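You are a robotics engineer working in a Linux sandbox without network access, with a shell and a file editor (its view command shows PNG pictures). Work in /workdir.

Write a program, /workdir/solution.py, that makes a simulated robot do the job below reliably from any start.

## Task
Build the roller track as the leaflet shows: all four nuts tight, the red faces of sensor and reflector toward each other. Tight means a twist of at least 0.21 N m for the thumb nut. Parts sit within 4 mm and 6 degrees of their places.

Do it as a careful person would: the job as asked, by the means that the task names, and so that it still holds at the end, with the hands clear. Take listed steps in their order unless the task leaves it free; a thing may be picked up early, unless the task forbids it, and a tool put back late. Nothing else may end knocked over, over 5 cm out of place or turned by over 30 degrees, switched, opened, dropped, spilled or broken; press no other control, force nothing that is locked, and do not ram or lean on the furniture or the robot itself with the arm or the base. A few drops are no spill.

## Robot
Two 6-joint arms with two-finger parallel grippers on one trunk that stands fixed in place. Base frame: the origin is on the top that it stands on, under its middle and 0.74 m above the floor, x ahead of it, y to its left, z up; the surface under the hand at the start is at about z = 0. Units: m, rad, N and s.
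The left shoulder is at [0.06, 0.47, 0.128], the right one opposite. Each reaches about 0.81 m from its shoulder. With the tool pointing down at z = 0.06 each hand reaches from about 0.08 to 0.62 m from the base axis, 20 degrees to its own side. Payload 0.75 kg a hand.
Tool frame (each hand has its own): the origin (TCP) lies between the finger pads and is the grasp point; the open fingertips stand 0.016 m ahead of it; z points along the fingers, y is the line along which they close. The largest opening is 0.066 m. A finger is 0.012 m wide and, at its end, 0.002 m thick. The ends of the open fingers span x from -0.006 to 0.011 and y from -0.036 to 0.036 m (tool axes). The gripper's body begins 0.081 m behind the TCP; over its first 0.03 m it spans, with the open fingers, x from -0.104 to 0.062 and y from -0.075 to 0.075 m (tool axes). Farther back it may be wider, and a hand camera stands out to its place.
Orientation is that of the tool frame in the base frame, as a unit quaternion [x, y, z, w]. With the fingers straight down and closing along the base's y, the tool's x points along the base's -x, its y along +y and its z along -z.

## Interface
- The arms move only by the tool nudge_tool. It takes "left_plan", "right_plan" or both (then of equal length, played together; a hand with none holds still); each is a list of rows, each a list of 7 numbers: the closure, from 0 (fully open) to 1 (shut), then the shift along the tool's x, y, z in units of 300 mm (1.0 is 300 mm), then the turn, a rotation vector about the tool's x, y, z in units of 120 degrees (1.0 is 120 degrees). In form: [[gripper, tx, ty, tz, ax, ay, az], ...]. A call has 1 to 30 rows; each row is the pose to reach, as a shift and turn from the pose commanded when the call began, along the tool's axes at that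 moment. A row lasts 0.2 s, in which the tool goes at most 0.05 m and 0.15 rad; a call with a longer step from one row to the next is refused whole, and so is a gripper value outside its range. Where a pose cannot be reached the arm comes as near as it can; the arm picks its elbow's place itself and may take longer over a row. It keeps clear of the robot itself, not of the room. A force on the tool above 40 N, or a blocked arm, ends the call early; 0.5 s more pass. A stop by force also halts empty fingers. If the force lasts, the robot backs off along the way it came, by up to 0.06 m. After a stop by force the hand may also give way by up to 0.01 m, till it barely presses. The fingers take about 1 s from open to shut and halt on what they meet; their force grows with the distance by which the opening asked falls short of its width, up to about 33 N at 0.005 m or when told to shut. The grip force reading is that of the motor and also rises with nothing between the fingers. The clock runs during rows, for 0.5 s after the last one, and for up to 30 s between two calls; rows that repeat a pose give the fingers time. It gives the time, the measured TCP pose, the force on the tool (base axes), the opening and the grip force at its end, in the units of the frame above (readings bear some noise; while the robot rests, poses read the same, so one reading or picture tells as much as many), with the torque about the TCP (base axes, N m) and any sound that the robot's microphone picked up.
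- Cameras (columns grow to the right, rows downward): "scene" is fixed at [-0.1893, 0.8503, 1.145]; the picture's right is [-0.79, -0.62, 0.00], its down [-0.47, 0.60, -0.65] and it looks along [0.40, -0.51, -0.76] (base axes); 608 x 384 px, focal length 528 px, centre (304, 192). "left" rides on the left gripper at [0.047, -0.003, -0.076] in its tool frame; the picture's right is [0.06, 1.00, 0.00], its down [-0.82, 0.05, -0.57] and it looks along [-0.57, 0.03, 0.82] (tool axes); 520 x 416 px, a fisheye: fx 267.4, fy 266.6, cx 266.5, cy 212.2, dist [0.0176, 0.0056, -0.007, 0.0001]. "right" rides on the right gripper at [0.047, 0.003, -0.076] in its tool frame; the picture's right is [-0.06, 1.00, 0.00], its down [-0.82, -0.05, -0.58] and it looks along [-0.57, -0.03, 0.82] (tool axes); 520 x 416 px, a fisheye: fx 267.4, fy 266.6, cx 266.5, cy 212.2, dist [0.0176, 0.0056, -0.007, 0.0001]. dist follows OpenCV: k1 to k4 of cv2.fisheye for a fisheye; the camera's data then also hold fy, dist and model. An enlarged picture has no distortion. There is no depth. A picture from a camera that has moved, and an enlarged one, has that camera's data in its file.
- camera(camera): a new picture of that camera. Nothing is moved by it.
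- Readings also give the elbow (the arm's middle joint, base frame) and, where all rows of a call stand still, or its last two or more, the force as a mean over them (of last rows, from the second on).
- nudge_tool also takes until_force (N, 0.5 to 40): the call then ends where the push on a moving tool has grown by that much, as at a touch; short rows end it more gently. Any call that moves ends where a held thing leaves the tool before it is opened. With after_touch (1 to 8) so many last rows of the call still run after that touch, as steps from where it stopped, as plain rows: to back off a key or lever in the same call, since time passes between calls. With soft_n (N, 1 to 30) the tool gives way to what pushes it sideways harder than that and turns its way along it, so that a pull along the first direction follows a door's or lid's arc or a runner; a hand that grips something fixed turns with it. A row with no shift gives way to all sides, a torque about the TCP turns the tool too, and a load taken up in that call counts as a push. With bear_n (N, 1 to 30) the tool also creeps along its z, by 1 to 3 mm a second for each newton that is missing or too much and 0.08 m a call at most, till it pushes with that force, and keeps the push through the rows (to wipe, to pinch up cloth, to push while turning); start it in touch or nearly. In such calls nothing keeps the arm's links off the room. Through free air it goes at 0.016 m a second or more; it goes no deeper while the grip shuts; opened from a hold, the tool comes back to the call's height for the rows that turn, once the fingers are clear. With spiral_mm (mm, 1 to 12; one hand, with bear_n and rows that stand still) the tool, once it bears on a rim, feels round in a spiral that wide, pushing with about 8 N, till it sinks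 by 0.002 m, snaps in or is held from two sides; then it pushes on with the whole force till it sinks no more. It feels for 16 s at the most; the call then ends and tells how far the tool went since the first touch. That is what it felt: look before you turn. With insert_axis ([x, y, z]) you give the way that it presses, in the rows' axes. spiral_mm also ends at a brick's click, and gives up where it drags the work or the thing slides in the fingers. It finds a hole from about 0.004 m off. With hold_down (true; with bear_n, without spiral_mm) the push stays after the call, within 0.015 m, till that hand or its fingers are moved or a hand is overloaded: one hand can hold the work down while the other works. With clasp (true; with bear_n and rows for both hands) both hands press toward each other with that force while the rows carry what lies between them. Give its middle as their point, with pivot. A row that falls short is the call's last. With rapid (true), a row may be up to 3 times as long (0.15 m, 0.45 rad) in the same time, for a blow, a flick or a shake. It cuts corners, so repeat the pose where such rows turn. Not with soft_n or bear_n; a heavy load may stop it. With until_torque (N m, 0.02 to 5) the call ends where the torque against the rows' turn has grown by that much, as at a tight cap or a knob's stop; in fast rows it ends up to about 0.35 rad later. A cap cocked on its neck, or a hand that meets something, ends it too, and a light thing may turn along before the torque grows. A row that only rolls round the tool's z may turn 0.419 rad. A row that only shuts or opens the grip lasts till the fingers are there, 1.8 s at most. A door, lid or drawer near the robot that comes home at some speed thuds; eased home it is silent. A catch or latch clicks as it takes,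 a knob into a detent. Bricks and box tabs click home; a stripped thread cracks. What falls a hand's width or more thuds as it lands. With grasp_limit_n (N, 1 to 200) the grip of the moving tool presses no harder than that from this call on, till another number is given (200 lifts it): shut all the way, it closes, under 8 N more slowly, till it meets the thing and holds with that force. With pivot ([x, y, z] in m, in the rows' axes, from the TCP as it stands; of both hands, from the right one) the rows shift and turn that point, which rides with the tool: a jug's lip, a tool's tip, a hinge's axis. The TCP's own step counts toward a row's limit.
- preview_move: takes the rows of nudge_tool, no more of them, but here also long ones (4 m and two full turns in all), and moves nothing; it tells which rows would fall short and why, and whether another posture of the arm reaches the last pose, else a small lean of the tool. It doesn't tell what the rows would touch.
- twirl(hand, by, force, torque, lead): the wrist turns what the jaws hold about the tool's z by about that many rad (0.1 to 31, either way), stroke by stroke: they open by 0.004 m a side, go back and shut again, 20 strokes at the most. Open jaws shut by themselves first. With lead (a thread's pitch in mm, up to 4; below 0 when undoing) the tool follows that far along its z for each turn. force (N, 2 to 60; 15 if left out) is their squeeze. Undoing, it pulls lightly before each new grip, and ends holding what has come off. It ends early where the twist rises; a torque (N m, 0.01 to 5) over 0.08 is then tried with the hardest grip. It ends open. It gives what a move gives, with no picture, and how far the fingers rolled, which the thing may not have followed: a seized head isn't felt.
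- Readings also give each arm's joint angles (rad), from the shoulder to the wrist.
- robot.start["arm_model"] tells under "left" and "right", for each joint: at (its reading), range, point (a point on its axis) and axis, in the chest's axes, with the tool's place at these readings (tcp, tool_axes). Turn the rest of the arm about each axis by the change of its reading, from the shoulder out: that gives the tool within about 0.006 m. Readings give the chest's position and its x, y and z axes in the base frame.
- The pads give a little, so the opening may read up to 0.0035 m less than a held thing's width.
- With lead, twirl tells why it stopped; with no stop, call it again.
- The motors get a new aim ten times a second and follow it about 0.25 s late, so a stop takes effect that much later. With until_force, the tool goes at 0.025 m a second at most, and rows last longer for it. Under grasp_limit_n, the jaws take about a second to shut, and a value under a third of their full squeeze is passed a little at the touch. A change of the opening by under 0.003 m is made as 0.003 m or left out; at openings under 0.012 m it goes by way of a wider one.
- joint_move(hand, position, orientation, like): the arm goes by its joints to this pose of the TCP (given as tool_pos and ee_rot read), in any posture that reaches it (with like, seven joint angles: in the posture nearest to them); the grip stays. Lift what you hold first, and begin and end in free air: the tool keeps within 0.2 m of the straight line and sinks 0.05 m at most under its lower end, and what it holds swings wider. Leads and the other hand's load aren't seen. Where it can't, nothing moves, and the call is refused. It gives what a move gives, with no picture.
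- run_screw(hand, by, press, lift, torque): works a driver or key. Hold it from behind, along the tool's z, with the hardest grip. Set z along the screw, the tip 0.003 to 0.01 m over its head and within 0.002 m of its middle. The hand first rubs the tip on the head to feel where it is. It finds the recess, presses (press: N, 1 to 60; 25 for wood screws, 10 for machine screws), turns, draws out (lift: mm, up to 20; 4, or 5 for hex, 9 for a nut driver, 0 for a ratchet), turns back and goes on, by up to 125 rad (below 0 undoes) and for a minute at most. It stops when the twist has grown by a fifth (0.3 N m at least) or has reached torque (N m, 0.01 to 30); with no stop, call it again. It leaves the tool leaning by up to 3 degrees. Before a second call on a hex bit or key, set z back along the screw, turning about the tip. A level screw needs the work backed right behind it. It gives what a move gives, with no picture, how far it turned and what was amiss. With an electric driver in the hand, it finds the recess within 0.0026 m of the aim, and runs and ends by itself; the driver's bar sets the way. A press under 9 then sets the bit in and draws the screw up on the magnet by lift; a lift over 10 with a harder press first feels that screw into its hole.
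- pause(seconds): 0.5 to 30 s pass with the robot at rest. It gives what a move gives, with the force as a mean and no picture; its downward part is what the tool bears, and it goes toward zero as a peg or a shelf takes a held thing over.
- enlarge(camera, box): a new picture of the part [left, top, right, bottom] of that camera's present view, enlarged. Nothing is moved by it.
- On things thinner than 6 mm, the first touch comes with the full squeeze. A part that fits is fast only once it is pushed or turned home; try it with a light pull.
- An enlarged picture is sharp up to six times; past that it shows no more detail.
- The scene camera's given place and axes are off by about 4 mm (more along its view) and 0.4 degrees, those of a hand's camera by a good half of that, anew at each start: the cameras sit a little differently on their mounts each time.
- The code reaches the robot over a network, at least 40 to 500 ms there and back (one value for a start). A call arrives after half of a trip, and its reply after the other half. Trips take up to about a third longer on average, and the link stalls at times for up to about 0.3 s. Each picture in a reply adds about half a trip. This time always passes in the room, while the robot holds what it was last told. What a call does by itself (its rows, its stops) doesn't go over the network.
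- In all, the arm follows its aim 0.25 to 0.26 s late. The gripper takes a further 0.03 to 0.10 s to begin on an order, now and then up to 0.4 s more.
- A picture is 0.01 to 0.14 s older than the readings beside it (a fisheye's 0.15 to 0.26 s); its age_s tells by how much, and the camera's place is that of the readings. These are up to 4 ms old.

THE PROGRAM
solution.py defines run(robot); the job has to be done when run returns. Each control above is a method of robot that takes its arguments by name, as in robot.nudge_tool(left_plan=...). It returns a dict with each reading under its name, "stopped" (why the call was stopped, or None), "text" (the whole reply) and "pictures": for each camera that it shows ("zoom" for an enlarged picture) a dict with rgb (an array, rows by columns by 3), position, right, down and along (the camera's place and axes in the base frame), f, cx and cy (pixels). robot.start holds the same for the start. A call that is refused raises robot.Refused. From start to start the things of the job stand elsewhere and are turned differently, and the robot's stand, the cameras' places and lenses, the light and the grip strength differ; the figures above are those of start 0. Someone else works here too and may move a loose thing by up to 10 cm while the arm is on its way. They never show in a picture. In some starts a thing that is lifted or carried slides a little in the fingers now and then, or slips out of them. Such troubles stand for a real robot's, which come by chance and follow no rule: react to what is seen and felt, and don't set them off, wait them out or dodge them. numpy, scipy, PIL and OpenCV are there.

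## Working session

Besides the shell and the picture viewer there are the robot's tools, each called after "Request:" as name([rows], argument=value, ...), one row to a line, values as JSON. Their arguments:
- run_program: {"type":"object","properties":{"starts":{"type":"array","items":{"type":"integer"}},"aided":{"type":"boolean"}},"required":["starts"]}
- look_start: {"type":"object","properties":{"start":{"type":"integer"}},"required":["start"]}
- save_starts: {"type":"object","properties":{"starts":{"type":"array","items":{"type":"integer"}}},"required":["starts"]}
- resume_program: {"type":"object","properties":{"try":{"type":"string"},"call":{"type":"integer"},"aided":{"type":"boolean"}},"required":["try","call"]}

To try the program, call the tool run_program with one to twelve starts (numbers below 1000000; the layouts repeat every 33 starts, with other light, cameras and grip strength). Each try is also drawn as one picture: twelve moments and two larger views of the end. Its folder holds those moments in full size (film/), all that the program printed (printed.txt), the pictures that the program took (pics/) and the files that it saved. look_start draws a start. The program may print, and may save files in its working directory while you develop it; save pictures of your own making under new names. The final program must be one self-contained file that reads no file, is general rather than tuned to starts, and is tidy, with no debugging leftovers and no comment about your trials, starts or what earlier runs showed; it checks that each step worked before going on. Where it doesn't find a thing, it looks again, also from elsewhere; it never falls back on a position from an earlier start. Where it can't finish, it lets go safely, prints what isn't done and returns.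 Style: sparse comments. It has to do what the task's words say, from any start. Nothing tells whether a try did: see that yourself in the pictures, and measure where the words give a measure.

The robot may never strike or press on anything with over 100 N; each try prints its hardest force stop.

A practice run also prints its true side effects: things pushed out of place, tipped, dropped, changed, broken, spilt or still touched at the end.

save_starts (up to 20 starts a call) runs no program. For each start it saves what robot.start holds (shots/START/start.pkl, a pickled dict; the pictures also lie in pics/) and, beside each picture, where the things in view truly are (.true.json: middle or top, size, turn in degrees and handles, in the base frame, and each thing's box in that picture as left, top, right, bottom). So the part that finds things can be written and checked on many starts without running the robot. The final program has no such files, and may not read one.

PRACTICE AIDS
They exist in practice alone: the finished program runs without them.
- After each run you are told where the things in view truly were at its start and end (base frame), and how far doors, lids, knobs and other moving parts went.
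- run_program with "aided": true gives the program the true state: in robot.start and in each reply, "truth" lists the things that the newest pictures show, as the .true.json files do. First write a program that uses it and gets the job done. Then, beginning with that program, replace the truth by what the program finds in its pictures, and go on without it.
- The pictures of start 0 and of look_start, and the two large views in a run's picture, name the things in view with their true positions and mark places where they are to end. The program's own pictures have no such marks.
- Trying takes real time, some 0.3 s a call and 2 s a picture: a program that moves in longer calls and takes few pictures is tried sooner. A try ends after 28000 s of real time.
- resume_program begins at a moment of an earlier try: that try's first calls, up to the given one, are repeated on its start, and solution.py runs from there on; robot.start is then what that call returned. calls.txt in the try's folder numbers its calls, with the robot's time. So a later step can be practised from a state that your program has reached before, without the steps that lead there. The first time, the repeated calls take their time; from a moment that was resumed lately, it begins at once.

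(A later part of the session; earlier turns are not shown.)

```bash
cd /workdir; cat src/a_base.py
```

```text
"""Builds the roller track: the arms calibrate themselves on the base plate, find the parts and fit them in order."""
import copy
import functools
import itertools

import cv2
import numpy as np
from scipy.optimize import nnls
from scipy.spatial.transform import Rotation

PI = np.pi
UP = np.array([0.0, 0.0, 1.0])


class Failed(Exception):
    """A step that could not be done."""


# ---------------------------------------------------------------- geometry

def pose(p=(0, 0, 0), R=None):
    T = np.eye(4)
    T[:3, 3] = p
    if R is not None:
        T[:3, :3] = R
    return T


def shift(x=0.0, y=0.0, z=0.0):
    return pose((x, y, z))


def rot_x(a):
    c, s = np.cos(a), np.sin(a)
    return np.array([[1, 0, 0, 0], [0, c, -s, 0], [0, s, c, 0], [0, 0, 0, 1.0]])


def rot_y(a):
    c, s = np.cos(a), np.sin(a)
    return np.array([[c, 0, s, 0], [0, 1, 0, 0], [-s, 0, c, 0], [0, 0, 0, 1.0]])


def rot_z(a):
    c, s = np.cos(a), np.sin(a)
    return np.array([[c, -s, 0, 0], [s, c, 0, 0], [0, 0, 1, 0], [0, 0, 0, 1.0]])


def planar(x, y, z, yaw):
    return shift(x, y, z) @ rot_z(yaw)


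def inv(T):
    R = T[:3, :3].T
    return pose(-R @ T[:3, 3], R)


def apply(T, P):
    return np.asarray(P) @ T[:3, :3].T + T[:3, 3]


def exp6(v):
    return pose(v[:3], cv2.Rodrigues(np.array(v[3:6], float))[0])


def log6(T):
    return np.r_[T[:3, 3], Rotation.from_matrix(T[:3, :3]).as_rotvec()]


def blend(A, B, t):
    return A @ exp6(log6(inv(A) @ B) * t)


def yaw_of(T):
    return np.arctan2(T[1, 0], T[0, 0])


def wrap(a, period=2 * PI):
    return (a + period / 2) % period - period / 2


def norm(v):
    return np.linalg.norm(v, axis=-1)


def unit(v):
    return v / (norm(v)[..., None] + 1e-12)


def lattice(low, high, step):
    return np.array(list(itertools.product(*[np.linspace(a, b, int((b - a) / step) + 2) for a, b, step in np.broadcast(low, high, step)])))


# -------------------------------------------------------------- kinematics

UPPER, CRANK, FORE, HAND, MAX_OPENING = 0.3, 0.05955, 0.3, 0.1998, 0.066
Q_LOW = np.array([-3.0, -1.7, 0.76, -2.0, 0.15, -2.95])
Q_HIGH = np.array([3.0, 1.2, 2.95, 2.0, 2.14, 2.95])


def shoulder(side):
    return np.array([0.06, 0.47 * side, 0.128])


def forward(side, q):
    T = pose(shoulder(side)) @ rot_z(-side * q[0]) @ rot_y(q[1]) @ shift(CRANK, 0, UPPER) @ rot_y(q[2])
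    return T @ shift(z=FORE) @ rot_z(-side * q[3]) @ rot_y(q[4]) @ rot_z(-side * q[5]) @ shift(z=HAND)


def inverse(side, T):
    w = T[:3, 3] - T[:3, 2] * HAND - shoulder(side)
    heading, r = np.arctan2(w[1], w[0]), np.hypot(w[0], w[1])
    upper, crank = np.hypot(UPPER, CRANK), np.arctan2(CRANK, UPPER)
    c = (w @ w - upper ** 2 - FORE ** 2) / (2 * upper * FORE)
    if abs(c) > 1:
        return None
    bend = np.arccos(c)
    q1 = np.arctan2(r, w[2]) - np.arctan2(FORE * np.sin(bend), upper + FORE * c) - crank
    M = (rot_z(heading) @ rot_y(q1 + bend + crank)).T @ pose(R=T[:3, :3])
    return np.array([-side * heading, q1, bend + crank, -side * np.arctan2(M[1, 2], M[0, 2]),
                     np.arccos(np.clip(M[2, 2], -1, 1)), -side * np.arctan2(M[2, 1], -M[2, 0])])


def jacobian(f, x, step=1e-5):
    y = f(x)
    return np.array([(f(x + step * e) - y) / step for e in np.eye(len(x))]).T


def friction(q):
    """Middle and half width of the band in which a joint's command may lie while the joint rests."""
    lever = CRANK * np.cos(q[1]) + UPPER * np.sin(q[1]) + FORE * np.sin(q[1] + q[2]) + 0.06 * np.sin(q[1] + q[2] + q[4])
    return (np.array([0, 0.002 - 0.04 * lever, -0.009, 0, 0, 0]),
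            np.array([0.003, 0.001 + 0.027 * lever, 0.007, 0.0025, 0.004, 0.003]))


class Arm:
    """One arm. Its poses are true poses: the readings corrected by the calibrated joint offsets."""

    def __init__(self, robot, name):
        self.robot, self.name = robot, name
        self.side = 1 if name == "left" else -1
        self.offsets = np.zeros(6)
        self.mount = np.zeros(6)
        self.closure = 0.0
        self.held = None
        self.bench = self.open_view = None
        self.sense = self.aim = None
        self.read(robot.start)
        self.relax()

    def read(self, reply):
        self.read_pose = pose(reply[self.name + "_tool_pos"], Rotation.from_quat(reply[self.name + "_ee_rot"]).as_matrix())
        q = np.delete(reply[self.name + "_joint angles"], 2)
        error = lambda x: log6(inv(self.read_pose) @ forward(self.side, x)) * [1, 1, 1, 0.15, 0.15, 0.15]
        J = jacobian(error, q)
        self.q = q - np.linalg.solve(J.T @ J + 0.03 * np.eye(6), J.T @ error(q))
        self.opening = reply[self.name + "_opening"]
        self.force = np.array(reply[self.name + "_contact_force"])
        self.twist = -self.read_pose[:3, 2] @ reply[self.name + "_moment"]

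    @property
    def tool(self):
        return forward(self.side, self.q + self.offsets)

    def solve(self, T, margin=0.0):
        q = inverse(self.side, T)
        if q is None:
            return None
        q = q - self.offsets
        return q if np.all(q > Q_LOW + margin) and np.all(q < Q_HIGH - margin) else None

    def send(self, commands, opening=None, **options):
        """Plays joint commands as rows; steps too long for a row are divided."""
        if opening is not None:
            self.closure = float(np.clip(1 - opening / MAX_OPENING, 0, 1))
        rows, last = [], self.command
        for q in commands:
            q = np.clip(q, Q_LOW - 0.05, Q_HIGH + 0.04)
            step = log6(inv(forward(self.side, last)) @ forward(self.side, q))
            n = int(max(norm(step[:3]) / 0.046, norm(step[3:]) / 0.138)) + 1
            rows += [last + (q - last) * (i + 1) / n for i in range(n)]
            last = q
        for k in range(0, len(rows), 30):
            start = inv(forward(self.side, self.command))
            plan = [[self.closure, *(log6(start @ forward(self.side, q)) / ([0.3] * 3 + [2 * PI / 3] * 3)).tolist()] for q in rows[k:k + 30]]
            try:
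                reply = self.robot.nudge_tool(**{self.name + "_plan": plan}, **options)
            except self.robot.Refused as refusal:
                raise Failed("a move was refused: %s" % refusal)
            self.command = rows[k:k + 30][-1]
            self.read(reply)
            if reply["stopped"]:
                self.relax()
                return reply["stopped"]
        return None

    def follow(self, path, opening=None, free=True, rest=1, **options):
        """Runs through joint targets, leading each joint by its friction. With free, nothing is expected to be touched."""
        middle, band = friction(self.q)
        lead = np.clip((self.command - self.q - middle) / band, -1, 1)
        commands, last, before = [], self.q, self.q
        for q in path:
            turned = np.abs(q - last) > 0.0007
            lead = np.where(turned, np.sign(q - last), lead)
            last = np.where(turned, q, last)
            middle, band = friction(q)
            commands.append(last + middle + lead * band)
        commands += commands[-1:] * rest
        stopped = self.send(commands, opening, **options)
        if free and not stopped:
            self.unloaded(before, lead)
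        return stopped

    def unloaded(self, before, lead):
        """With nothing touched, the command lies within the friction band; it is at the edge for joints that have moved."""
        middle, band = friction(self.q)
        slack = np.clip((self.command - self.q - middle) / band, -1, 1)
        self.command = self.q + middle + band * np.where(np.abs(self.q - before) > 0.002, lead, slack)

    def line(self, T, step=0.03):
        """Joint targets along the straight way to T, easing in and out."""
        start = self.tool
        way = log6(inv(start) @ T)
        n = int(max(norm(way[:3]) / step, norm(way[3:]) / 0.09) * 1.3) + 1
        return self.through([blend(start, T, ease((i + 1) / n)) for i in range(n)])

    def through(self, poses):
        path = [self.solve(T, -0.05) for T in poses]
        if any(q is None for q in path) or np.abs(np.diff(path + path[-1:], axis=0)).max() > 1:
            raise Failed("a pose is out of the %s arm's reach" % self.name)
        return path

    def sweep(self, q0, q1):
        """Joint targets from q0 to q1, evenly in the joints."""
        poses = [forward(self.side, q0 + (q1 - q0) * t) for t in np.linspace(0, 1, 5)]
        steps = np.array([log6(inv(a) @ b) for a, b in zip(poses, poses[1:])])
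        n = int(4 * max(norm(steps[:, :3]).max() / 0.04, norm(steps[:, 3:]).max() / 0.125) * 1.25) + 1
        return [q0 + (q1 - q0) * ease((i + 1) / n) for i in range(n)]

    def arc(self, T, grip, a, b):
        """Joint targets that turn a thing held at T clockwise about its upright axis, from the angle a to b."""
        n = int(abs(b - a) / 0.13 * 1.25) + 1
        return self.through([T @ rot_z(-a - (b - a) * ease((i + 1) / n)) @ grip for i in range(n)])

    def approach(self, T, point, lever):
        """Comes down to T with each joint turning one way only, so that its friction stays the same."""
        goal, above = self.through([T, shift(z=0.01) @ T])
        rise = above - goal
        self.sense = np.where(rise > 0, -1, 1)
        back = -self.sense * np.maximum(np.abs(rise), 0.008)
        stopped = self.follow([goal + k * back for k in (1.8, 1.8, 1.5, 1.2, 1.0)])
        self.aim = self.q
        for k in (0.5, 0.2, 0.0):
            stopped = stopped or self.creep(forward(self.side, goal + k * back + self.offsets), point, lever)
        return stopped

    def creep(self, T, point, lever):
        """Goes on toward T as the approach did. Most of all, it keeps a point of the tool and the yaw in line."""
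        goal, = self.through([T])

        def error(q):
            tool = forward(self.side, q + self.offsets)
            turn = log6(tool @ inv(T))[3:]
            return np.r_[apply(tool, point) * [1, 1, 0.35], turn * [0.05, 0.05, lever], 0.02 * q]
        J = jacobian(error, goal)
        change = self.sense * nnls(J * self.sense, J @ (goal - self.aim))[0]
        n = int(norm(T[:3, 3] - self.tool[:3, 3]) / 0.004) + 2
        stopped = self.send([self.command + change * min(1, (i + 1) / n) for i in range(n + 1)])
        self.aim = 0.4 * (self.aim + change) + 0.6 * self.q
        return stopped

    def grip(self, opening, rows=2):
        self.send([self.command] * rows, opening)

    def release(self, opening):
        before = self.q
        self.grip(opening)
        self.held = None
        if norm((self.tool - forward(self.side, before + self.offsets))[:3, 3]) > 0.003:
            self.unloaded(before, np.sign(self.q - before))

    def feel_down(self):
        """Presses lightly downward and feels round till the held thing sinks. A stop by force ends any sideways push that is left."""
        if not self.send([self.command] * 2, bear_n=6, spiral_mm=4, insert_axis=(-self.read_pose[2, :3]).tolist()):
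            self.relax()
            self.follow(self.line(shift(z=-0.012) @ self.tool, 0.002), free=False, until_force=2)

    def relax(self):
        """Takes the command to lie amid the friction band, as after a control that moved the tool by itself."""
        self.command = self.q + friction(self.q)[0]


def ease(t):
    """Progress that speeds up in the first fifth of the time and slows down in the last."""
    if t < 0.2:
        return t * t / 0.32
    return 1 - (1 - t) ** 2 / 0.32 if t > 0.8 else (t - 0.1) / 0.8
```

```bash
cd /workdir; cat src/e_find.py
```

```text
# ------------------------------------------------------------ finding parts

# The patches by which a part is spotted from above: colour class, level, half length and half width.
LOOKS = {"strip": [("yellow", 0.016, 0.14, 0.009)], "rail": [("white", 0.04, 0.14, 0.009)],
         "brake roller": [("orange", 0.02, 0.073, 0.014)], "end stop": [("red", 0.062, 0.05, 0.01)],
         "sensor": [("blue", 0.075, 0.017, 0.011)], "reflector": [("white", 0.075, 0.017, 0.011), ("grey", 0.035, 0.017, 0.011)],
         "nut": [("black", 0.014, 0.013, 0.013)],
         "roller": [("steel", 0.037, 0.073, 0.007), ("steel", 0.027, 0.073, 0.007), ("grey", 0.02, 0.075, 0.012)]}
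COUNTS = {"strip": 2, "rail": 2, "brake roller": 1, "end stop": 1, "sensor": 1, "reflector": 1, "nut": 4, "roller": 4}
SURE, LIKELY, DOUBTFUL = 0.55, 0.45, 0.25


def looks(kind, lie):
    if not lie:
        return LOOKS[kind]
    x, y, z = Part(kind, np.eye(4), lie).high
    return [(paint, z, x, y) for paint in {"rail": ("white", "grey"), "reflector": ("white", "grey", "red")}.get(kind, LOOKS[kind][0][:1])]


def patch(length, width, gap=0.003, rim=0.006):
    a, b = length + gap, width + gap
    return [(-length, length, -0.8 * width, 0.8 * width, 1.0), (-length, length, b, b + rim, -0.3), (-length, length, -b - rim, -b, -0.3),
            (a, a + rim, -width, width, -0.25), (-a - rim, -a, -width, width, -0.25)]


def best_views(views, part, count):
    """The views that show a part best: near, whole and from above."""
    points = apply(part.T, part.points)

    def merit(view):
        ray = view.T[:3, 3] - part.middle
        return view.sees(view.project(points)).mean() ** 2 * ramp(ray[2] / norm(ray), 0.2, 0.8) / (norm(ray) + 0.1)
    merits = [merit(view) for view in views]
    return [views[i] for i in np.argsort(merits)[::-1][:count] if merits[i] > 0.25 * max(merits) > 0]


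def showing(view, T, points, boxes):
    """How well the points would show in a view like this one if it were taken with the tool at T, from 0 to 1."""
    eye = apply(T @ inv(view.tool), view.T[:3, 3])
    ray = eye - points
    seen = view.sees(view.project(apply(view.tool @ inv(T), points))) & ~hidden(eye, points, boxes)
    return seen * ramp(ray[:, 2] / norm(ray), 0.4, 0.85) * ramp(norm(ray), 0.55, 0.18)


def resting(part, distance, angle, height=0.0005):
    """The covariance of a part that lies on something, its place known to about distance and angle."""
    if part.round:
        return spread(distance, distance, 0.0015, 1e-4, 0.02, angle)
    propped = 0.002 + 0.2 * norm(part.T[2, :2]) * (part.lie > 0)
    return spread(distance, distance, 0.0015 if part.size[0] > 0.2 or propped > 0.01 else height, propped, propped, angle)


def moved_along(part, fit, view, boxes):
    """Whether a long part shows clearly better somewhere else along its own length than where the fit has it."""
    if part.size[0] < 0.09 or part.evidence(fit) > 0.9:
        return False
    prior = resting(part, 0.003, 0.02) + wobble(view, fit.T)
    others = (Fit([view], part.edges, fit.T @ shift(s * d), prior, (6, 2.5), boxes) for d in np.arange(0.01, 0.106, 0.005) for s in (1, -1))
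    return any(other.merit > fit.merit + 3 and part.evidence(other) > max(part.evidence(fit) + 0.1, 0.55) for other in others)


def face(part, views, boxes):
    """Turns a part's frame so that its red face, or the top of a toppled part, looks along +y. False if the views don't tell."""
    sign = slots_shown if part.kind == "rail" else seam_shown if part.lie else red_shown
    evidence = sum(s * sign(part, T, view, boxes) for view in views for s, T in ((1, part.T), (-1, part.T @ rot_z(PI))))
    note("face", part.kind, part.lie, round(evidence, 2))
    if evidence < 0:
        part.T = part.T @ rot_z(PI)
    return abs(evidence) > 0.15


def red_shown(part, T, view, boxes):
    """How strongly a view speaks for the pose T by the red face."""
    uv = view.project(apply(T, lattice((-0.01, 0.011, 0.02), (0.01, 0.011, 0.068), (0.007, 1, 0.0065))))
    ray = view.T[:3, 3] - part.middle
    weight = ramp(unit(ray) @ T[:3, 1], 0.15, 0.5) * view.sees(uv).mean() ** 2 * ramp(norm(ray), 0.7, 0.3)
    return weight * (ramp(colour("red", view.colours(uv)).mean(), 0.0, 0.12) - 0.25)


def seam_shown(part, T, view, boxes):
    """How strongly a view speaks for the pose T of a toppled box by the dark seam above its foot."""
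    x, y, z = part.high
    points = apply(T, [(a, 0.018 - y + b, z) for a in np.linspace(-0.7 * x, 0.7 * x, 18) for b in np.linspace(-0.006, 0.006, 31)])
    uv, ray = view.project(points), view.T[:3, 3] - part.middle
    if not view.sees(uv).all() or hidden(view.T[:3, 3], points, boxes).any():
        return 0.0
    light = tones(view.colours(uv))[2].reshape(3, 6, 31).mean(1)
    dip = np.median((np.minimum(light[:, :-10], light[:, 10:]) - light[:, 5:-5]).max(1))
    return ramp(unit(ray) @ T[:3, 2], 0.4, 0.7) * ramp(norm(ray), 0.45, 0.3) * ramp(dip, 0.008, 0.05)


def slots_shown(part, T, view, boxes):
    """How strongly a view speaks for the pose T of a toppled rail."""
    return Fit([view], part.edges, T, resting(part, 0.001, 0.01) + wobble(view, T), (4, 2.5), boxes).merit / 30


def distinct(found, others, belief):
    """Those of the parts found that are believed in and overlap no better one, best first."""
    chosen = []
    for part in sorted(found, key=lambda p: -p.belief):
        if part.belief > belief and not any(part.overlaps(other) for other in chosen + others):
            chosen.append(part)
    return chosen


# ----------------------------------------------------------------- the cell

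LEAFLET_WIDTH, LEAFLET_DEPTH, LEAFLET_LEAN = 0.42, 0.2, np.radians(20)
CRADLE, NOTCH = np.array([0.115, 0.095]), 0.0205


def distances(points, boxes):
    """The signed distance of each point from each box (pose, low corner, high corner)."""
    T, low, high = (np.array([box[i] for box in boxes]) for i in range(3))
    local = (points[None] - T[:, None, :3, 3]) @ T[:, :3, :3]
    d = np.maximum(low[:, None] - local, local - high[:, None])
    return norm(np.maximum(d, 0)) + np.minimum(d.max(-1), 0)


def post(T, x, y, radius, top):
    return T @ shift(x, y), np.array([-radius, -radius, 0]), np.array([radius, radius, top])


class Cell:
    """What stands on and around the bench."""

    def __init__(self, plate):
        self.plate = plate
        self.grid = Grid((0.0, plate[1, 3] - 0.8), (0.85, plate[1, 3] + 0.8), 0.003)
        self.floor = np.zeros(self.grid.xy.shape[:2], np.float32)
        self.parts = []
        self.leaflet = self.cradle = None
        self.room = np.ones(self.floor.shape, np.float32)
        self.side, self.wall = plate[1, 3] - 0.62, plate[0, 3] + 0.35

    def find_furniture(self, views):
        grid, (x, y) = self.grid, self.grid.xy.transpose(2, 0, 1)
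        self.floor = ramp(grid.share(views, 0.0, "bench")[0], 0.08, 0.35).astype(np.float32)
        flat = np.maximum(self.floor, self.footprint(self.furniture(), 0.004))
        half = LEAFLET_WIDTH / 2
        foot = [(0.003, 0.03, -half, half, -1.0), (0.03, 0.1, -half, half, -0.5), (-0.015, -0.003, -half, half, 0.6),
                (0.0, 0.06, half + 0.003, half + 0.03, 0.2), (0.0, 0.06, -half - 0.03, -half - 0.003, 0.2)]
        yaws = np.radians(np.arange(-12, 12.1, 1.5))
        behind = (np.abs(x - self.plate[0, 3] - 0.2) < 0.1) & (np.abs(y - self.plate[1, 3]) < 0.35)
        for _, *place in grid.peaks([grid.match(flat, foot, a) * behind for a in yaws], yaws, 1, 0.4, (1, 1)):
            self.leaflet = planar(place[0], place[1], 0, place[2])
        a, b = CRADLE
        frame = [(-a, a, -b, b, -1.0), (-a, a, b, b + 0.015, 0.3), (-a, a, -b - 0.015, -b, 0.3), (a, a + 0.015, -b, b, 0.2), (-a - 0.015, -a, -b, b, 0.2)]
        black = grid.share(views, 0.006, "black")[0]
        yaws = -PI / 2 + np.radians(np.arange(-24, 24.1, 2))
        scores = [grid.match(self.floor, frame, t) * ramp(grid.match(black, frame[:1], t), -0.05, -0.25) for t in yaws]
        for _, *place in grid.peaks(scores, yaws, 1, 0.5, (1, 1)):
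            self.cradle = planar(place[0], place[1], 0, place[2])
        self.side = y[0][(self.floor > 0.6).sum(0) > 25].min()
        self.wall = x[:, 0][(self.floor > 0.6).sum(1) > 25].max()

    def footprint(self, boxes, margin):
        """The cells within margin of the boxes, seen from above."""
        mask = np.zeros(self.floor.shape, np.uint8)
        for T, low, high in boxes:
            corners = apply(T, list(itertools.product(*zip(low - margin, high + margin))))
            cv2.fillConvexPoly(mask, cv2.convexHull(np.round((corners[:, :2] - self.grid.low) / self.grid.cell).astype(np.int32)[:, ::-1].copy()), 1)
        return mask > 0

    def leaflet_boxes(self):
        if self.leaflet is None:
            return []
        half = LEAFLET_WIDTH / 2 + 0.005
        return [(self.leaflet @ rot_y(LEAFLET_LEAN), np.array([-0.003, -half, 0]), np.array([LEAFLET_DEPTH, half, 0.3])),
                (self.leaflet, np.array([-0.003, -half, 0]), np.array([LEAFLET_DEPTH, half, 0.004]))]

    def cradle_boxes(self, rib=0.027):
        if self.cradle is None:
            return []
        a, b = CRADLE
        ribs = [(self.cradle @ shift(y=s * (b - 0.006)), np.array([-a, -0.006, 0]), np.array([a, 0.006, rib])) for s in (1, -1)]
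        return [(self.cradle, np.array([-a, -b, 0]), np.array([a, b, 0.006]))] + ribs

    def furniture(self):
        return [(self.plate, PLATE_LOW, PLATE_HIGH)] + self.leaflet_boxes() + self.cradle_boxes()

    def find_clutter(self):
        """Large things that are no part of the job, such as bins, and all that lies off the bench."""
        known = self.footprint(self.furniture() + [box for part in self.parts for box in part.boxes()], 0.014)
        self.floor = np.maximum(self.floor, known & ~self.footprint(self.leaflet_boxes(), 0.014))
        unknown = cv2.morphologyEx(np.uint8((self.floor < 0.5) & ~known), cv2.MORPH_CLOSE, np.ones((4, 4), np.uint8))
        clutter = cv2.morphologyEx(unknown, cv2.MORPH_OPEN, np.ones((21, 21), np.uint8))
        outside, inside = (cv2.distanceTransform(mask, cv2.DIST_L2, 5) for mask in (1 - clutter, clutter))
        self.room = (outside - inside) * self.grid.cell

    def lay(self, part, T):
        """The pose in which a part lies at the place and yaw of T. A roller or a toppled part may be propped on something low."""
        T = planar(T[0, 3], T[1, 3], 0, yaw_of(T))
        axis = np.eye(3)[part.size[:2].argmax()]
        s = np.linspace(-1, 1, 33) * (part.high @ axis - 0.001)
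        supports = [(self.plate, PLATE_LOW, PLATE_HIGH)] + self.cradle_boxes(NOTCH)
        if part.lie:
            supports += [box for box in self.boxes(part) if box[2][2] < 0.03 and box[0][2, 3] < 0.004]
        aside = np.cross(axis, UP)
        inside = np.any([distances(apply(T, np.outer(s, axis) + k * part.high * aside + 0.005 * UP), supports) < 0
                         for k in ((-0.7, 0, 0.7) if part.lie else (0,))], axis=0)
        ground = (inside * np.array([[high[2]] for _, _, high in supports])).max(0)
        if not part.round and not part.lie:
            return T @ shift(z=ground[16])
        radius = ROLLER_RADIUS * part.round
        slopes = np.linspace(-0.45, 0.45, 181)
        heights = (ground + np.where(np.abs(s) < ROLLER_BODY, radius, radius / 4) - np.outer(slopes, s)).max(1)
        best = np.argmin(heights + 1e-4 * np.abs(slopes))
        return T @ exp6(np.r_[0, 0, heights[best], aside * np.arctan(slopes[best])]) @ shift(z=-radius)

    def boxes(self, without=None):
        return [box for part in self.parts if part is not without for box in part.boxes()]

    def detect(self, kind, lie, views, count, mask):
        """Candidates within the mask for count parts of a kind: patches of the right colour, fitted with the part's edges."""
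        found = []
        for paint, level, length, width in looks(kind, lie):
            if len(distinct(found, self.parts, SURE)) >= count:
                break
            yaws = [0.0] if kind == "nut" else np.arange(0, PI, min(0.2, 0.007 / max(length, width)))
            share = self.grid.share(views, level, paint)[0]
            scores = [self.grid.match(share, patch(length, width), yaw) * mask for yaw in yaws]
            for score, x, y, yaw in self.grid.peaks(scores, yaws, count + 7, 0.15, (1.2 * length, max(0.018, width))):
                part = Part(kind, planar(x, y, 0, yaw), lie)
                sure = distinct(found, self.parts, SURE)
                starts = [part.T] + [part.T @ rot_z(PI)] * (lie > 0)
                if part.round:
                    starts += [part.T @ shift(d) for d in (-0.014, -0.007, 0.007, 0.014)]
                elif kind == "rail":
                    starts += [T @ shift(d) for T in starts for d in (-0.048, -0.032, -0.016, 0.016, 0.032, 0.048)]
                elif length < 0.02:
                    starts += [part.T @ rot_z(a) for a in (-0.35, 0.35)]
                laid = [self.lay(part, T) for T in starts]
                part.T = laid[0]
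                starts = laid + starts * int(lie > 0 and part.T[2, 3] > 0)
                near = best_views(views, part, 4)
                if near and len(sure) < count and not any(part.overlaps(other) for other in sure):
                    prior = resting(part, 0.004, min(0.2, 0.004 / max(length, width)))
                    fit = max((Fit(near, part.edges, T, prior, (7, 4, 2.5), self.boxes()) for T in starts), key=part.evidence)
                    part.T, part.belief = fit.T, score ** 0.3 * (part.evidence(fit) * fit.seen / (fit.seen + 3)) ** 0.7
                    part.belief *= 0.92 if lie and kind == "strip" else 1
                    found.append(part)
        return found

    def open_ground(self):
        """Where a loose part may lie, from 0 to 1."""
        taken = self.footprint(self.boxes(), 0.003)
        flat = np.maximum(self.floor, self.footprint(self.furniture(), 0.0) | taken)
        within = np.minimum(*[norm(self.grid.xy - shoulder(side)[:2]) for side in (1, -1)]) < 0.8
        return (within & ~(taken | self.footprint(self.leaflet_boxes(), 0.0))) * ramp(cv2.blur(flat, (33, 33)), 0.1, 0.55)

    def missing(self, kind):
        return COUNTS[kind] - sum(part.kind == kind for part in self.parts)

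    def before(self, seat, seats):
        """The cell as it will be when the seat's turn has come."""
        cell = copy.copy(self)
        cell.parts = self.parts + [Part(other.kind, self.plate @ other.T) for other in seats[:seats.index(seat)] if not other.part]
        return cell


def in_fingers(part, held, view, last):
    """Fits a part that the tool took at the pose held. Gives the fit and whether the part has slid since."""
    tips = held @ shift(*TIP)
    A = np.zeros((6, 6))
    A[:3, :3] = A[3:, 3:] = tips[:3, :3]
    A[:3, 3:] = np.cross(np.eye(3), tips[:3, 3]) @ tips[:3, :3]
    A[3] *= not part.round
    guess = view.tool @ inv(held)
    firm, loose = (A @ spread(*s) @ A.T + spread(*[1e-5] * 6)
                   for s in ((0.0009, 0.0006, 0.0009, 0.012, 0.03, 0.012), (0.01, 0.0007, 0.015, 0.02, 0.2, 0.06)))
    rng = np.random.default_rng(0)

    def search(covariance, best, count, reaches):
        for _ in range(count):
            start = best.T @ exp6(rng.multivariate_normal(np.zeros(6), covariance[1]))
            best = max(best, Fit([view], part.edges, guess, covariance[0], reaches, start=start), key=lambda fit: fit.merit)
        return best
    steady = max((Fit([view], part.edges, guess, firm, reaches, start=T) for T in (guess, view.tool @ inv(last))
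                  for reaches in ((10, 6, 4, 2.5), (4, 2.5))), key=lambda fit: fit.merit)
    steady = search((firm, firm * 0.5), steady, 6, (4, 2.5))
    slid = Fit([view], part.edges, guess, loose, (14, 9, 6, 4, 2.5), start=view.tool @ inv(last))
    if max(steady.score, slid.score) < 0.6:
        slid = search((loose, loose * 0.5), slid, 40, (14, 9, 6, 4, 2.5))
    slid = search((loose, firm), slid, 6, (4, 2.5))
    tips = apply(inv(slid.T) @ view.tool, TIP)
    plausible = slid.score > 0.5 and -0.004 < tips[2] < part.size[2] and np.all(np.abs(tips[:2]) < part.high[:2] + 0.003)
    return (slid, True) if plausible and slid.merit > steady.merit + 0.08 * steady.seen + 2 else (steady, False)
```

```bash
cd /workdir; sed -n 1,340p src/g_job.py
```

```text
# ------------------------------------------------------------------ the job

# How far below the mouth of its seat a part is checked on its way down, and the offsets (mm) with which it is tried.
LEVELS = {"rail": (0.007, 0.018, 0.04, 0.08), "strip": (0.007, 0.017, 0.08), "roller": (0.007, 0.017, 0.08), "brake roller": (0.007, 0.017, 0.08),
          "nut": (0.005,), "end stop": (0.007, 0.08), "sensor": (0.007, 0.08), "reflector": (0.007, 0.08)}
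TRIES = ((0, 0), (0, 0), (0, 0), (1.2, 0), (-1.2, 0), (0, 0), (2.4, 0), (-2.4, 0), (0, 1.1), (0, -1.1), (1.2, 0), (-1.2, 0), (3.6, 0), (-3.6, 0), (2.4, 0), (-2.4, 0))
TIGHT, SNUG = 0.36, 0.16
STRIP_GRIPS = 0.0171, 0.0152  # the opening on an upright and on a toppled strip


class Lost(Failed):
    """A part is not where it was taken to be."""

    def __init__(self, part, why="is not where it should be"):
        super().__init__("the %s %s" % (part.kind, why))
        self.part = part


def note(*words):
    pass


class Job:
    def __init__(self, robot):
        self.robot = robot
        self.arms = [Arm(robot, "left"), Arm(robot, "right")]
        self.calibration = Calibration(self.arms)
        self.seats = seats()
        self.cell = self.taken = self.current = self.lost = None
        self.ghosts = []
        self.rng = np.random.default_rng(0)

    # ---- moving and looking

    def other(self, arm):
        return self.arms[arm is self.arms[0]]

    def space(self, arm, without=None):
        return Space(self.cell, arm, self.other(arm), arm.held[0] if arm.held else without)

    def move(self, arm, path, opening=None, **options):
        stopped = arm.follow(path, opening, **options)
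        if stopped:
            raise Failed("the %s arm was stopped: %s" % (arm.name, stopped))
        miss = log6(inv(forward(arm.side, path[-1])) @ forward(arm.side, arm.q))
        if options.get("free", True) and (norm(miss[:3]) > 0.02 or norm(miss[3:]) > 0.12):
            raise Failed("the %s arm fell short" % arm.name)

    def travel(self, arm, T, opening=None):
        """Goes to T through free air."""
        goal = arm.solve(T)
        load = apply(inv(arm.held[1]), arm.held[0].points) if arm.held else None
        route = None if goal is None else self.space(arm).route(arm.q, goal, max(arm.opening, opening or 0), load)
        if route is None:
            raise Failed("there is no free way for the %s arm" % arm.name)
        path = [q for a, b in zip([arm.q] + route, route) for q in arm.sweep(a, b)]
        self.move(arm, path, opening, rest=2)

    def park(self, arm):
        T = hover(0.3, 0.45 * arm.side, 0.26)
        if norm(arm.tool[:3, 3] - T[:3, 3]) > 0.03:
            self.travel(arm, T)

    def withdraw(self, arm):
        """Lifts the hand with its load straight up, as far as it is among things."""
        points = apply(inv(arm.held[1]), arm.held[0].points) if arm.held else TIP[None]
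        inward = unit((shoulder(arm.side) - arm.tool[:3, 3]) * [1, 1, 0])
        for _ in range(8):
            goals = [pose(0.02 * UP + pull * inward) @ arm.tool for pull in (0, 0.008, 0.02, -0.015)]
            goals = [T for T in goals if arm.solve(T) is not None]
            if apply(arm.tool, points)[:, 2].min() > CRUISE - 0.01 or not goals:
                break
            arm.follow(arm.line(goals[0], 0.01), free=False)

    def nearest(self, point):
        return min(self.arms, key=lambda arm: norm(shoulder(arm.side) - point))

    def look(self, arm):
        return View(arm, self.robot.camera(camera=arm.name)["pictures"][arm.name])

    def look_from(self, arm, poses):
        """A view from the first of the poses that the arm can get to, or None."""
        space = self.space(arm)
        for T in poses:
            q = arm.solve(T, 0.03)
            if q is not None and space.clearance(q, MAX_OPENING) > 0.015 and space.route(arm.q, q, MAX_OPENING):
                self.travel(arm, T, MAX_OPENING)
                return self.look(arm)
        return None

    def scan(self, points, count, earlier=()):
        """Up to count new views, each from where it shows most of the points that are not well seen yet."""
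        boxes = self.cell.leaflet_boxes() + [box for part in self.cell.parts if part.fitted for box in part.boxes()]
        views, last = [], None
        for _ in range(count):
            need = np.prod([1 - 0.8 * showing(view, view.tool, points, boxes) for view in [*earlier, *views]] + [np.ones(len(points))], axis=0)
            options = []
            for point, arm in itertools.product(self.rng.choice(points, 120, p=need / need.sum()), self.arms):
                heading = np.arctan2(*(point - shoulder(arm.side))[1::-1])
                turn, tilt, distance = self.rng.uniform((-1.8, -0.25, 0.2), (1.8, 0.6, 0.36))
                T = hover(*point, heading + turn, tilt) @ pose(-CAMERA - distance * np.array([-0.15, 0, 1]))
                if T[2, 3] > 0.13 and arm.solve(T, 0.03) is not None:
                    options.append((need @ showing(arm.open_view, T, points, boxes) * (1.4 if arm is last else 1), arm, T))
            options.sort(key=lambda option: -option[0])
            for arm in dict.fromkeys(arm for _, arm, _ in options):
                self.park(self.other(arm))
                view = self.look_from(arm, [T for _, other, T in options if other is arm][:40])
                if view:
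                    views, last = views + [view], arm
                    break
        return views

    # ---- getting to know the cell

    def find_plate(self):
        views = [View(arm, self.robot.start["pictures"][arm.name]) for arm in self.arms]
        for x, y in ((0.31, 0.14), (0.3, 0.25), (0.25, 0.15)):
            for arm in self.arms:
                self.move(arm, arm.sweep(arm.q, arm.solve(hover(x, y * arm.side, 0.27))), MAX_OPENING, rest=2)
                arm.open_view = self.look(arm)
                views.append(arm.open_view)
                arm.bench = bench_colour([view.rgb for view in views if view.arm is arm])
            for view in views[:-5:-1]:
                self.calibration.add(view)
            if self.calibration.records:
                return views
        raise Failed("the base plate was not found")

    def calibrate(self, arm):
        """Views of the plate from many postures."""
        views, s = [], arm.side
        for dx, dy, z, yaw, tilt in ((-0.03, 0.1, 0.2, -90, 8), (0.015, 0.1, 0.14, -130, 0), (-0.07, 0.06, 0.14, -45, 0),
                                     (-0.05, 0.05, 0.15, 30, 0), (-0.12, 0.1, 0.2, 0, -10), (-0.02, 0.08, 0.17, -20, 20)):
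            x, y = self.calibration.x[:2]
            view = self.look_from(arm, [hover(x + dx, y - 0.03 + s * (dy + extra), z, np.radians(yaw) * s, np.radians(tilt))
                                        for extra in np.arange(0, 0.4, 0.02)])
            if view:
                self.calibration.add(view)
                views.append(view)
        return views

    def overview(self, arm):
        """Views of the arm's half of the bench."""
        x, y = self.calibration.x[:2]
        views = []
        for dx, dy, z, tilt in ((-0.17, 0.17, 0.27, 0), (0, 0.2, 0.27, 0), (0.11, 0.22, 0.31, 10), (0.14, 0.42, 0.3, 8), (0, 0.42, 0.28, 0), (-0.14, 0.42, 0.28, 0)):
            shifts = [d for e in np.arange(0, 0.4, 0.02) for d in ((0, e), (e, 0), (-e, 0))]
            views.append(self.look_from(arm, [hover(max(x + dx, 0.17) + ex, y + arm.side * (dy + ey), z, 0, np.radians(tilt)) for ex, ey in shifts]))
        self.park(arm)
        return [view for view in views if view]

    def survey(self):
        views = self.find_plate()
        self.cell = Cell(self.calibration.plate)
        self.cell.leaflet = shift(self.cell.plate[0, 3] + 0.11, self.cell.plate[1, 3] - 0.05)
        self.park(self.arms[1])
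        for arm in self.arms:
            views += self.calibrate(arm) + self.overview(arm)
        for view in views:
            view.update()
        self.cell = Cell(self.calibration.plate)
        self.cell.find_furniture(views)
        self.locate(views)
        if any(map(self.cell.missing, COUNTS)):
            self.locate(views + self.scan(self.ground(), 8, views))
        self.cell.find_clutter()

    def begin(self):
        """Surveys the cell, and once more from the start if that is interrupted."""
        try:
            self.survey()
        except Failed:
            self.finish()
            self.survey()

    def ground(self):
        """Points all over the bench where a loose part may lie."""
        return self.cell.grid.at(0.02)[::9, ::9][self.cell.open_ground()[::9, ::9] > 0.5]

    def candidates(self, kind, views, mask, toppled):
        found = [part for lie in (lies(kind) if toppled else [0]) for part in self.cell.detect(kind, lie, views, self.cell.missing(kind), mask)]
        note("  candidates", kind, *["%d:%.2f(%.3f,%.3f)" % (p.lie, p.belief, *p.middle[:2]) for p in sorted(found, key=lambda p: -p.belief)[:6]])
        return distinct(found, self.cell.parts, DOUBTFUL)

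    def locate(self, views, again=False):
        """Adds the missing parts that the views show. Doubtful ones, and all that are found again, get a close look first."""
        cell = self.cell
        for kind in filter(cell.missing, COUNTS):
            for part in self.candidates(kind, views, cell.open_ground(), again)[:cell.missing(kind) + 2]:
                if cell.missing(kind) and not any(part.overlaps(other) for other in cell.parts + self.ghosts):
                    seen, close = [part], []
                    if again or part.belief < SURE:
                        close = self.scan(apply(part.T, part.points), 2)
                        seen = self.candidates(kind, close, cell.footprint(part.boxes(), 0.025) * cell.open_ground(), again) if close else seen
                    if seen and seen[0].belief > LIKELY:
                        part = seen[0]
                        part.faced, part.refound = part.faced or face(part, views + close, cell.boxes()), again
                        cell.parts.append(part)
                        note("found", part.kind, part.lie, np.round(part.middle, 3), round(part.belief, 2))
                    else:
                        self.ghosts.append(part)

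    def search(self, kind, place=None):
        """Looks for a missing part: first round the place where it was, then all over the bench."""
        views, ground, self.ghosts = [], self.ground(), []
        rounds = [(ground, 7), (ground, 7)]
        if place is not None:
            rounds[:0] = [(ground[norm((ground - place)[:, :2]) < radius], 2) for radius in (0.13, 0.22)]
        for points, count in rounds:
            if self.cell.missing(kind) and len(points):
                views += self.scan(points, count, views)
                self.locate(views, again=True)

    # ---- taking and setting down

    def fit(self, part, views, prior):
        """The best fit near the part's pose. A nut looks much the same a little turned, and a rail one slot further on."""
        steps = {"nut": [rot_z(a * PI / 12) for a in (-1, 1, 2)], "rail": [shift(SLOTS[1]), shift(SLOTS[3])]}.get(part.kind, [])
        fits = [Fit(views, part.edges, T, prior + wobble(views[-1], T), (9, 6, 4, 2.5), self.cell.boxes(part))
                for T in [part.T] + [part.T @ step for step in steps]]
        return max(fits, key=lambda fit: fit.merit - 150 * norm((fit.T - part.T)[:3, 3]))

    def refine(self, part, views, distance):
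        """Updates the pose of a part at rest from views. False if the last one doesn't show it there."""
        def quality(fit):
            return max(part.evidence(fit), fit.score) * min(fit.support / 8, 1)
        fit = self.fit(part, views[-1:], resting(part, distance, min(0.15, distance / part.high[0]), 0.0015))
        note("refine", part.kind, fit.seen, round(fit.score, 2), round(part.evidence(fit), 2), np.round(log6(inv(part.T) @ fit.T) * 1e3, 1))
        if quality(fit) < 0.45:
            wide = resting(part, 0.008, min(0.3, 0.008 / part.high[0]))
            moved = max((Fit(views[-1:], part.edges, part.T, wide + wobble(views[-1], part.T), (9, 6, 4, 2.5), self.cell.boxes(part), part.T @ exp6(step))
                         for step in self.rng.multivariate_normal(np.zeros(6), wide, 24)), key=lambda fit: fit.merit)
            note("  wide", moved.seen, round(quality(moved), 2), np.round(log6(inv(part.T) @ moved.T) * 1e3, 1))
            if quality(moved) > max(quality(fit) + 0.2, 0.5):
                fit = moved
        if moved_along(part, fit, views[-1], self.cell.boxes(part)):
            note("  moved along")
            return False
        if quality(fit) < 0.28:  # close by, the hand's shadow may leave little to see
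            return quality(fit) > 0.28 - 0.13 * (distance < 0.002) - 0.1 * part.refound
        part.T = fit.T
        if len(views) > 1:
            part.T = self.fit(part, views, resting(part, 0.003, 0.02)).T
            note("  joint", np.round(log6(inv(fit.T) @ part.T) * 1e3, 1), round(part.T[2, 3] * 1e3, 1))
        return True

    def read_face(self, part):
        """Looks at a part from the side to tell which way it faces."""
        arm = self.nearest(part.middle)
        self.park(self.other(arm))
        for distance, sides in ((0.07, (-1, 1)), (0.1, (1, -1)), (0.13, (-1, 1))):
            poses = [planar(*part.T[:2, 3], 0, yaw_of(part.T) + side * PI / 2 + turn) @ hover(-distance - part.lie * 0.02, 0, z, 0, tilt)
                     for tilt in (0, 0.3, 0.6) for turn in (0, 0.6, -0.6) for side in sides for z in (0.13 - 0.03 * (part.lie > 0), 0.17)]
            view = self.look_from(arm, poses)
            if view and self.refine(part, [view], 0.003) and face(part, [view], self.cell.boxes(part)):
                return True
        return False

    def way_to(self, arm, part, grip):
        way = reach(self.space(arm, part), part, part.T, grip, leans=LEANS + (0.35, -0.35) * part.round)
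        if way is None:
            raise Failed("the %s can't be gripped as planned" % part.kind)
        return way

    def take(self, move):
        arm, part, grip = move.arm, move.part, move.grip
        self.current = move
        part.tried.append((arm, grip))
        self.park(self.other(arm))
        # A long part is first seen from over its near end, which fixes both its place and its height.
        back = unit(move.take.top[:3, 0] * [1, 1, 0]) * max(0, grip.load[:, 0].max() - 0.06)
        views = [self.look_from(arm, [pose(k * (back + 0.3 * norm(back) * UP)) @ move.take.top for k in (1, 0.7, 0.4)]) if norm(back) > 0 else None]
        if views[0] is None:
            self.travel(arm, move.take.top, MAX_OPENING)
            views = [self.look(arm)]
        if not self.refine(part, views, 0.003):
            raise Lost(part)
        way = self.way_to(arm, part, grip)
        if norm((way.top - arm.tool)[:3, 3]) > 0.01:
            self.travel(arm, way.top)
        self.move(arm, arm.line(shift(z=way.rise) @ way.T), way.opening + 0.012, rest=2)
        if not self.refine(part, (views if part.size[0] > 0.15 else []) + [self.look(arm)], 0.0015):
            raise Lost(part)
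        way = move.take = self.way_to(arm, part, grip)
        self.move(arm, arm.line(shift(z=way.rise - 0.004) @ way.T), way.opening, rest=2)
        self.move(arm, arm.line(way.T, 0.015), rest=2)
        error = log6(inv(way.T) @ arm.tool)
        arm.grip(0.0)
        note("grip", np.round(error * 1e3, 1), np.round(log6(inv(way.T) @ arm.tool) * 1e3, 1), arm.opening)
        if not grip.holds(arm.opening):
            self.let_go(arm, way)
            raise Lost(part)
        if part.kind == "strip" and abs(arm.opening - STRIP_GRIPS[1 - part.lie]) < 0.0005:
            self.let_go(arm, way)
            self.cell.parts[self.cell.parts.index(part)] = Part(part.kind, part.T, 1 - part.lie)
            raise Failed("the strip lies on another side than it seemed")
        self.taken, move.origin = grip.T @ exp6(error * [1, 0, 1, 0, 1, 0]), part.T
        arm.held = part, self.taken
        self.move(arm, arm.line(shift(z=way.rise) @ way.T, 0.02))
        self.move(arm, arm.line(way.top), rest=2)
        self.in_hand(arm)

    def let_go(self, arm, way):
        arm.release(way.opening)
        self.move(arm, arm.line(shift(z=way.rise) @ arm.tool, 0.02), free=False)
        self.move(arm, arm.line(way.top), MAX_OPENING, rest=2)

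    def in_hand(self, arm):
        """Measures how the part lies in the fingers."""
        if not self.current.grip.holds(arm.opening):
            raise Failed("the %s has slipped" % arm.held[0].kind)
        (part, held), view = arm.held, self.look(arm)
        fit, slid = in_fingers(part, self.taken, view, held)
        note("in hand", part.kind, fit.seen, round(fit.score, 2), "SLID" * slid, np.round(log6(self.taken @ inv(view.tool) @ fit.T) * 1e3, 1))
        if fit.score > 0.3:
            arm.held = part, inv(fit.T) @ view.tool
            self.taken = arm.held[1] if slid else self.taken
        part.T = view.tool @ inv(arm.held[1])
        return view

    def carry(self, move, way):
        """Brings the part over a place."""
        arm = move.arm
        T = way.top @ inv(move.grip.T) @ arm.held[1]
        self.travel(arm, T if arm.solve(T, 0.02) is not None and move.seat else way.top)

    def put_down(self, move, T, way):
        """Sets the held part on the bench at T."""
        arm, part = move.arm, move.part
        self.carry(move, way)
        for z in (0.012, -0.0015):
            self.in_hand(arm)
            goal = shift(z=z) @ way.T @ inv(move.grip.T) @ arm.held[1]
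            if arm.solve(goal) is None:
                goal = shift(z=z + T[2, 3] - apply(way.T @ inv(arm.held[1]), part.points)[:, 2].min()) @ way.T
            self.move(arm, arm.line(goal, 0.03 if z > 0 else 0.006), free=z > 0, rest=2)
        part.T = self.cell.lay(part, arm.tool @ inv(arm.held[1]))
        if part.round:
            arm.grip(move.grip.width + 0.003, rows=10)
        self.let_go(arm, way)
```

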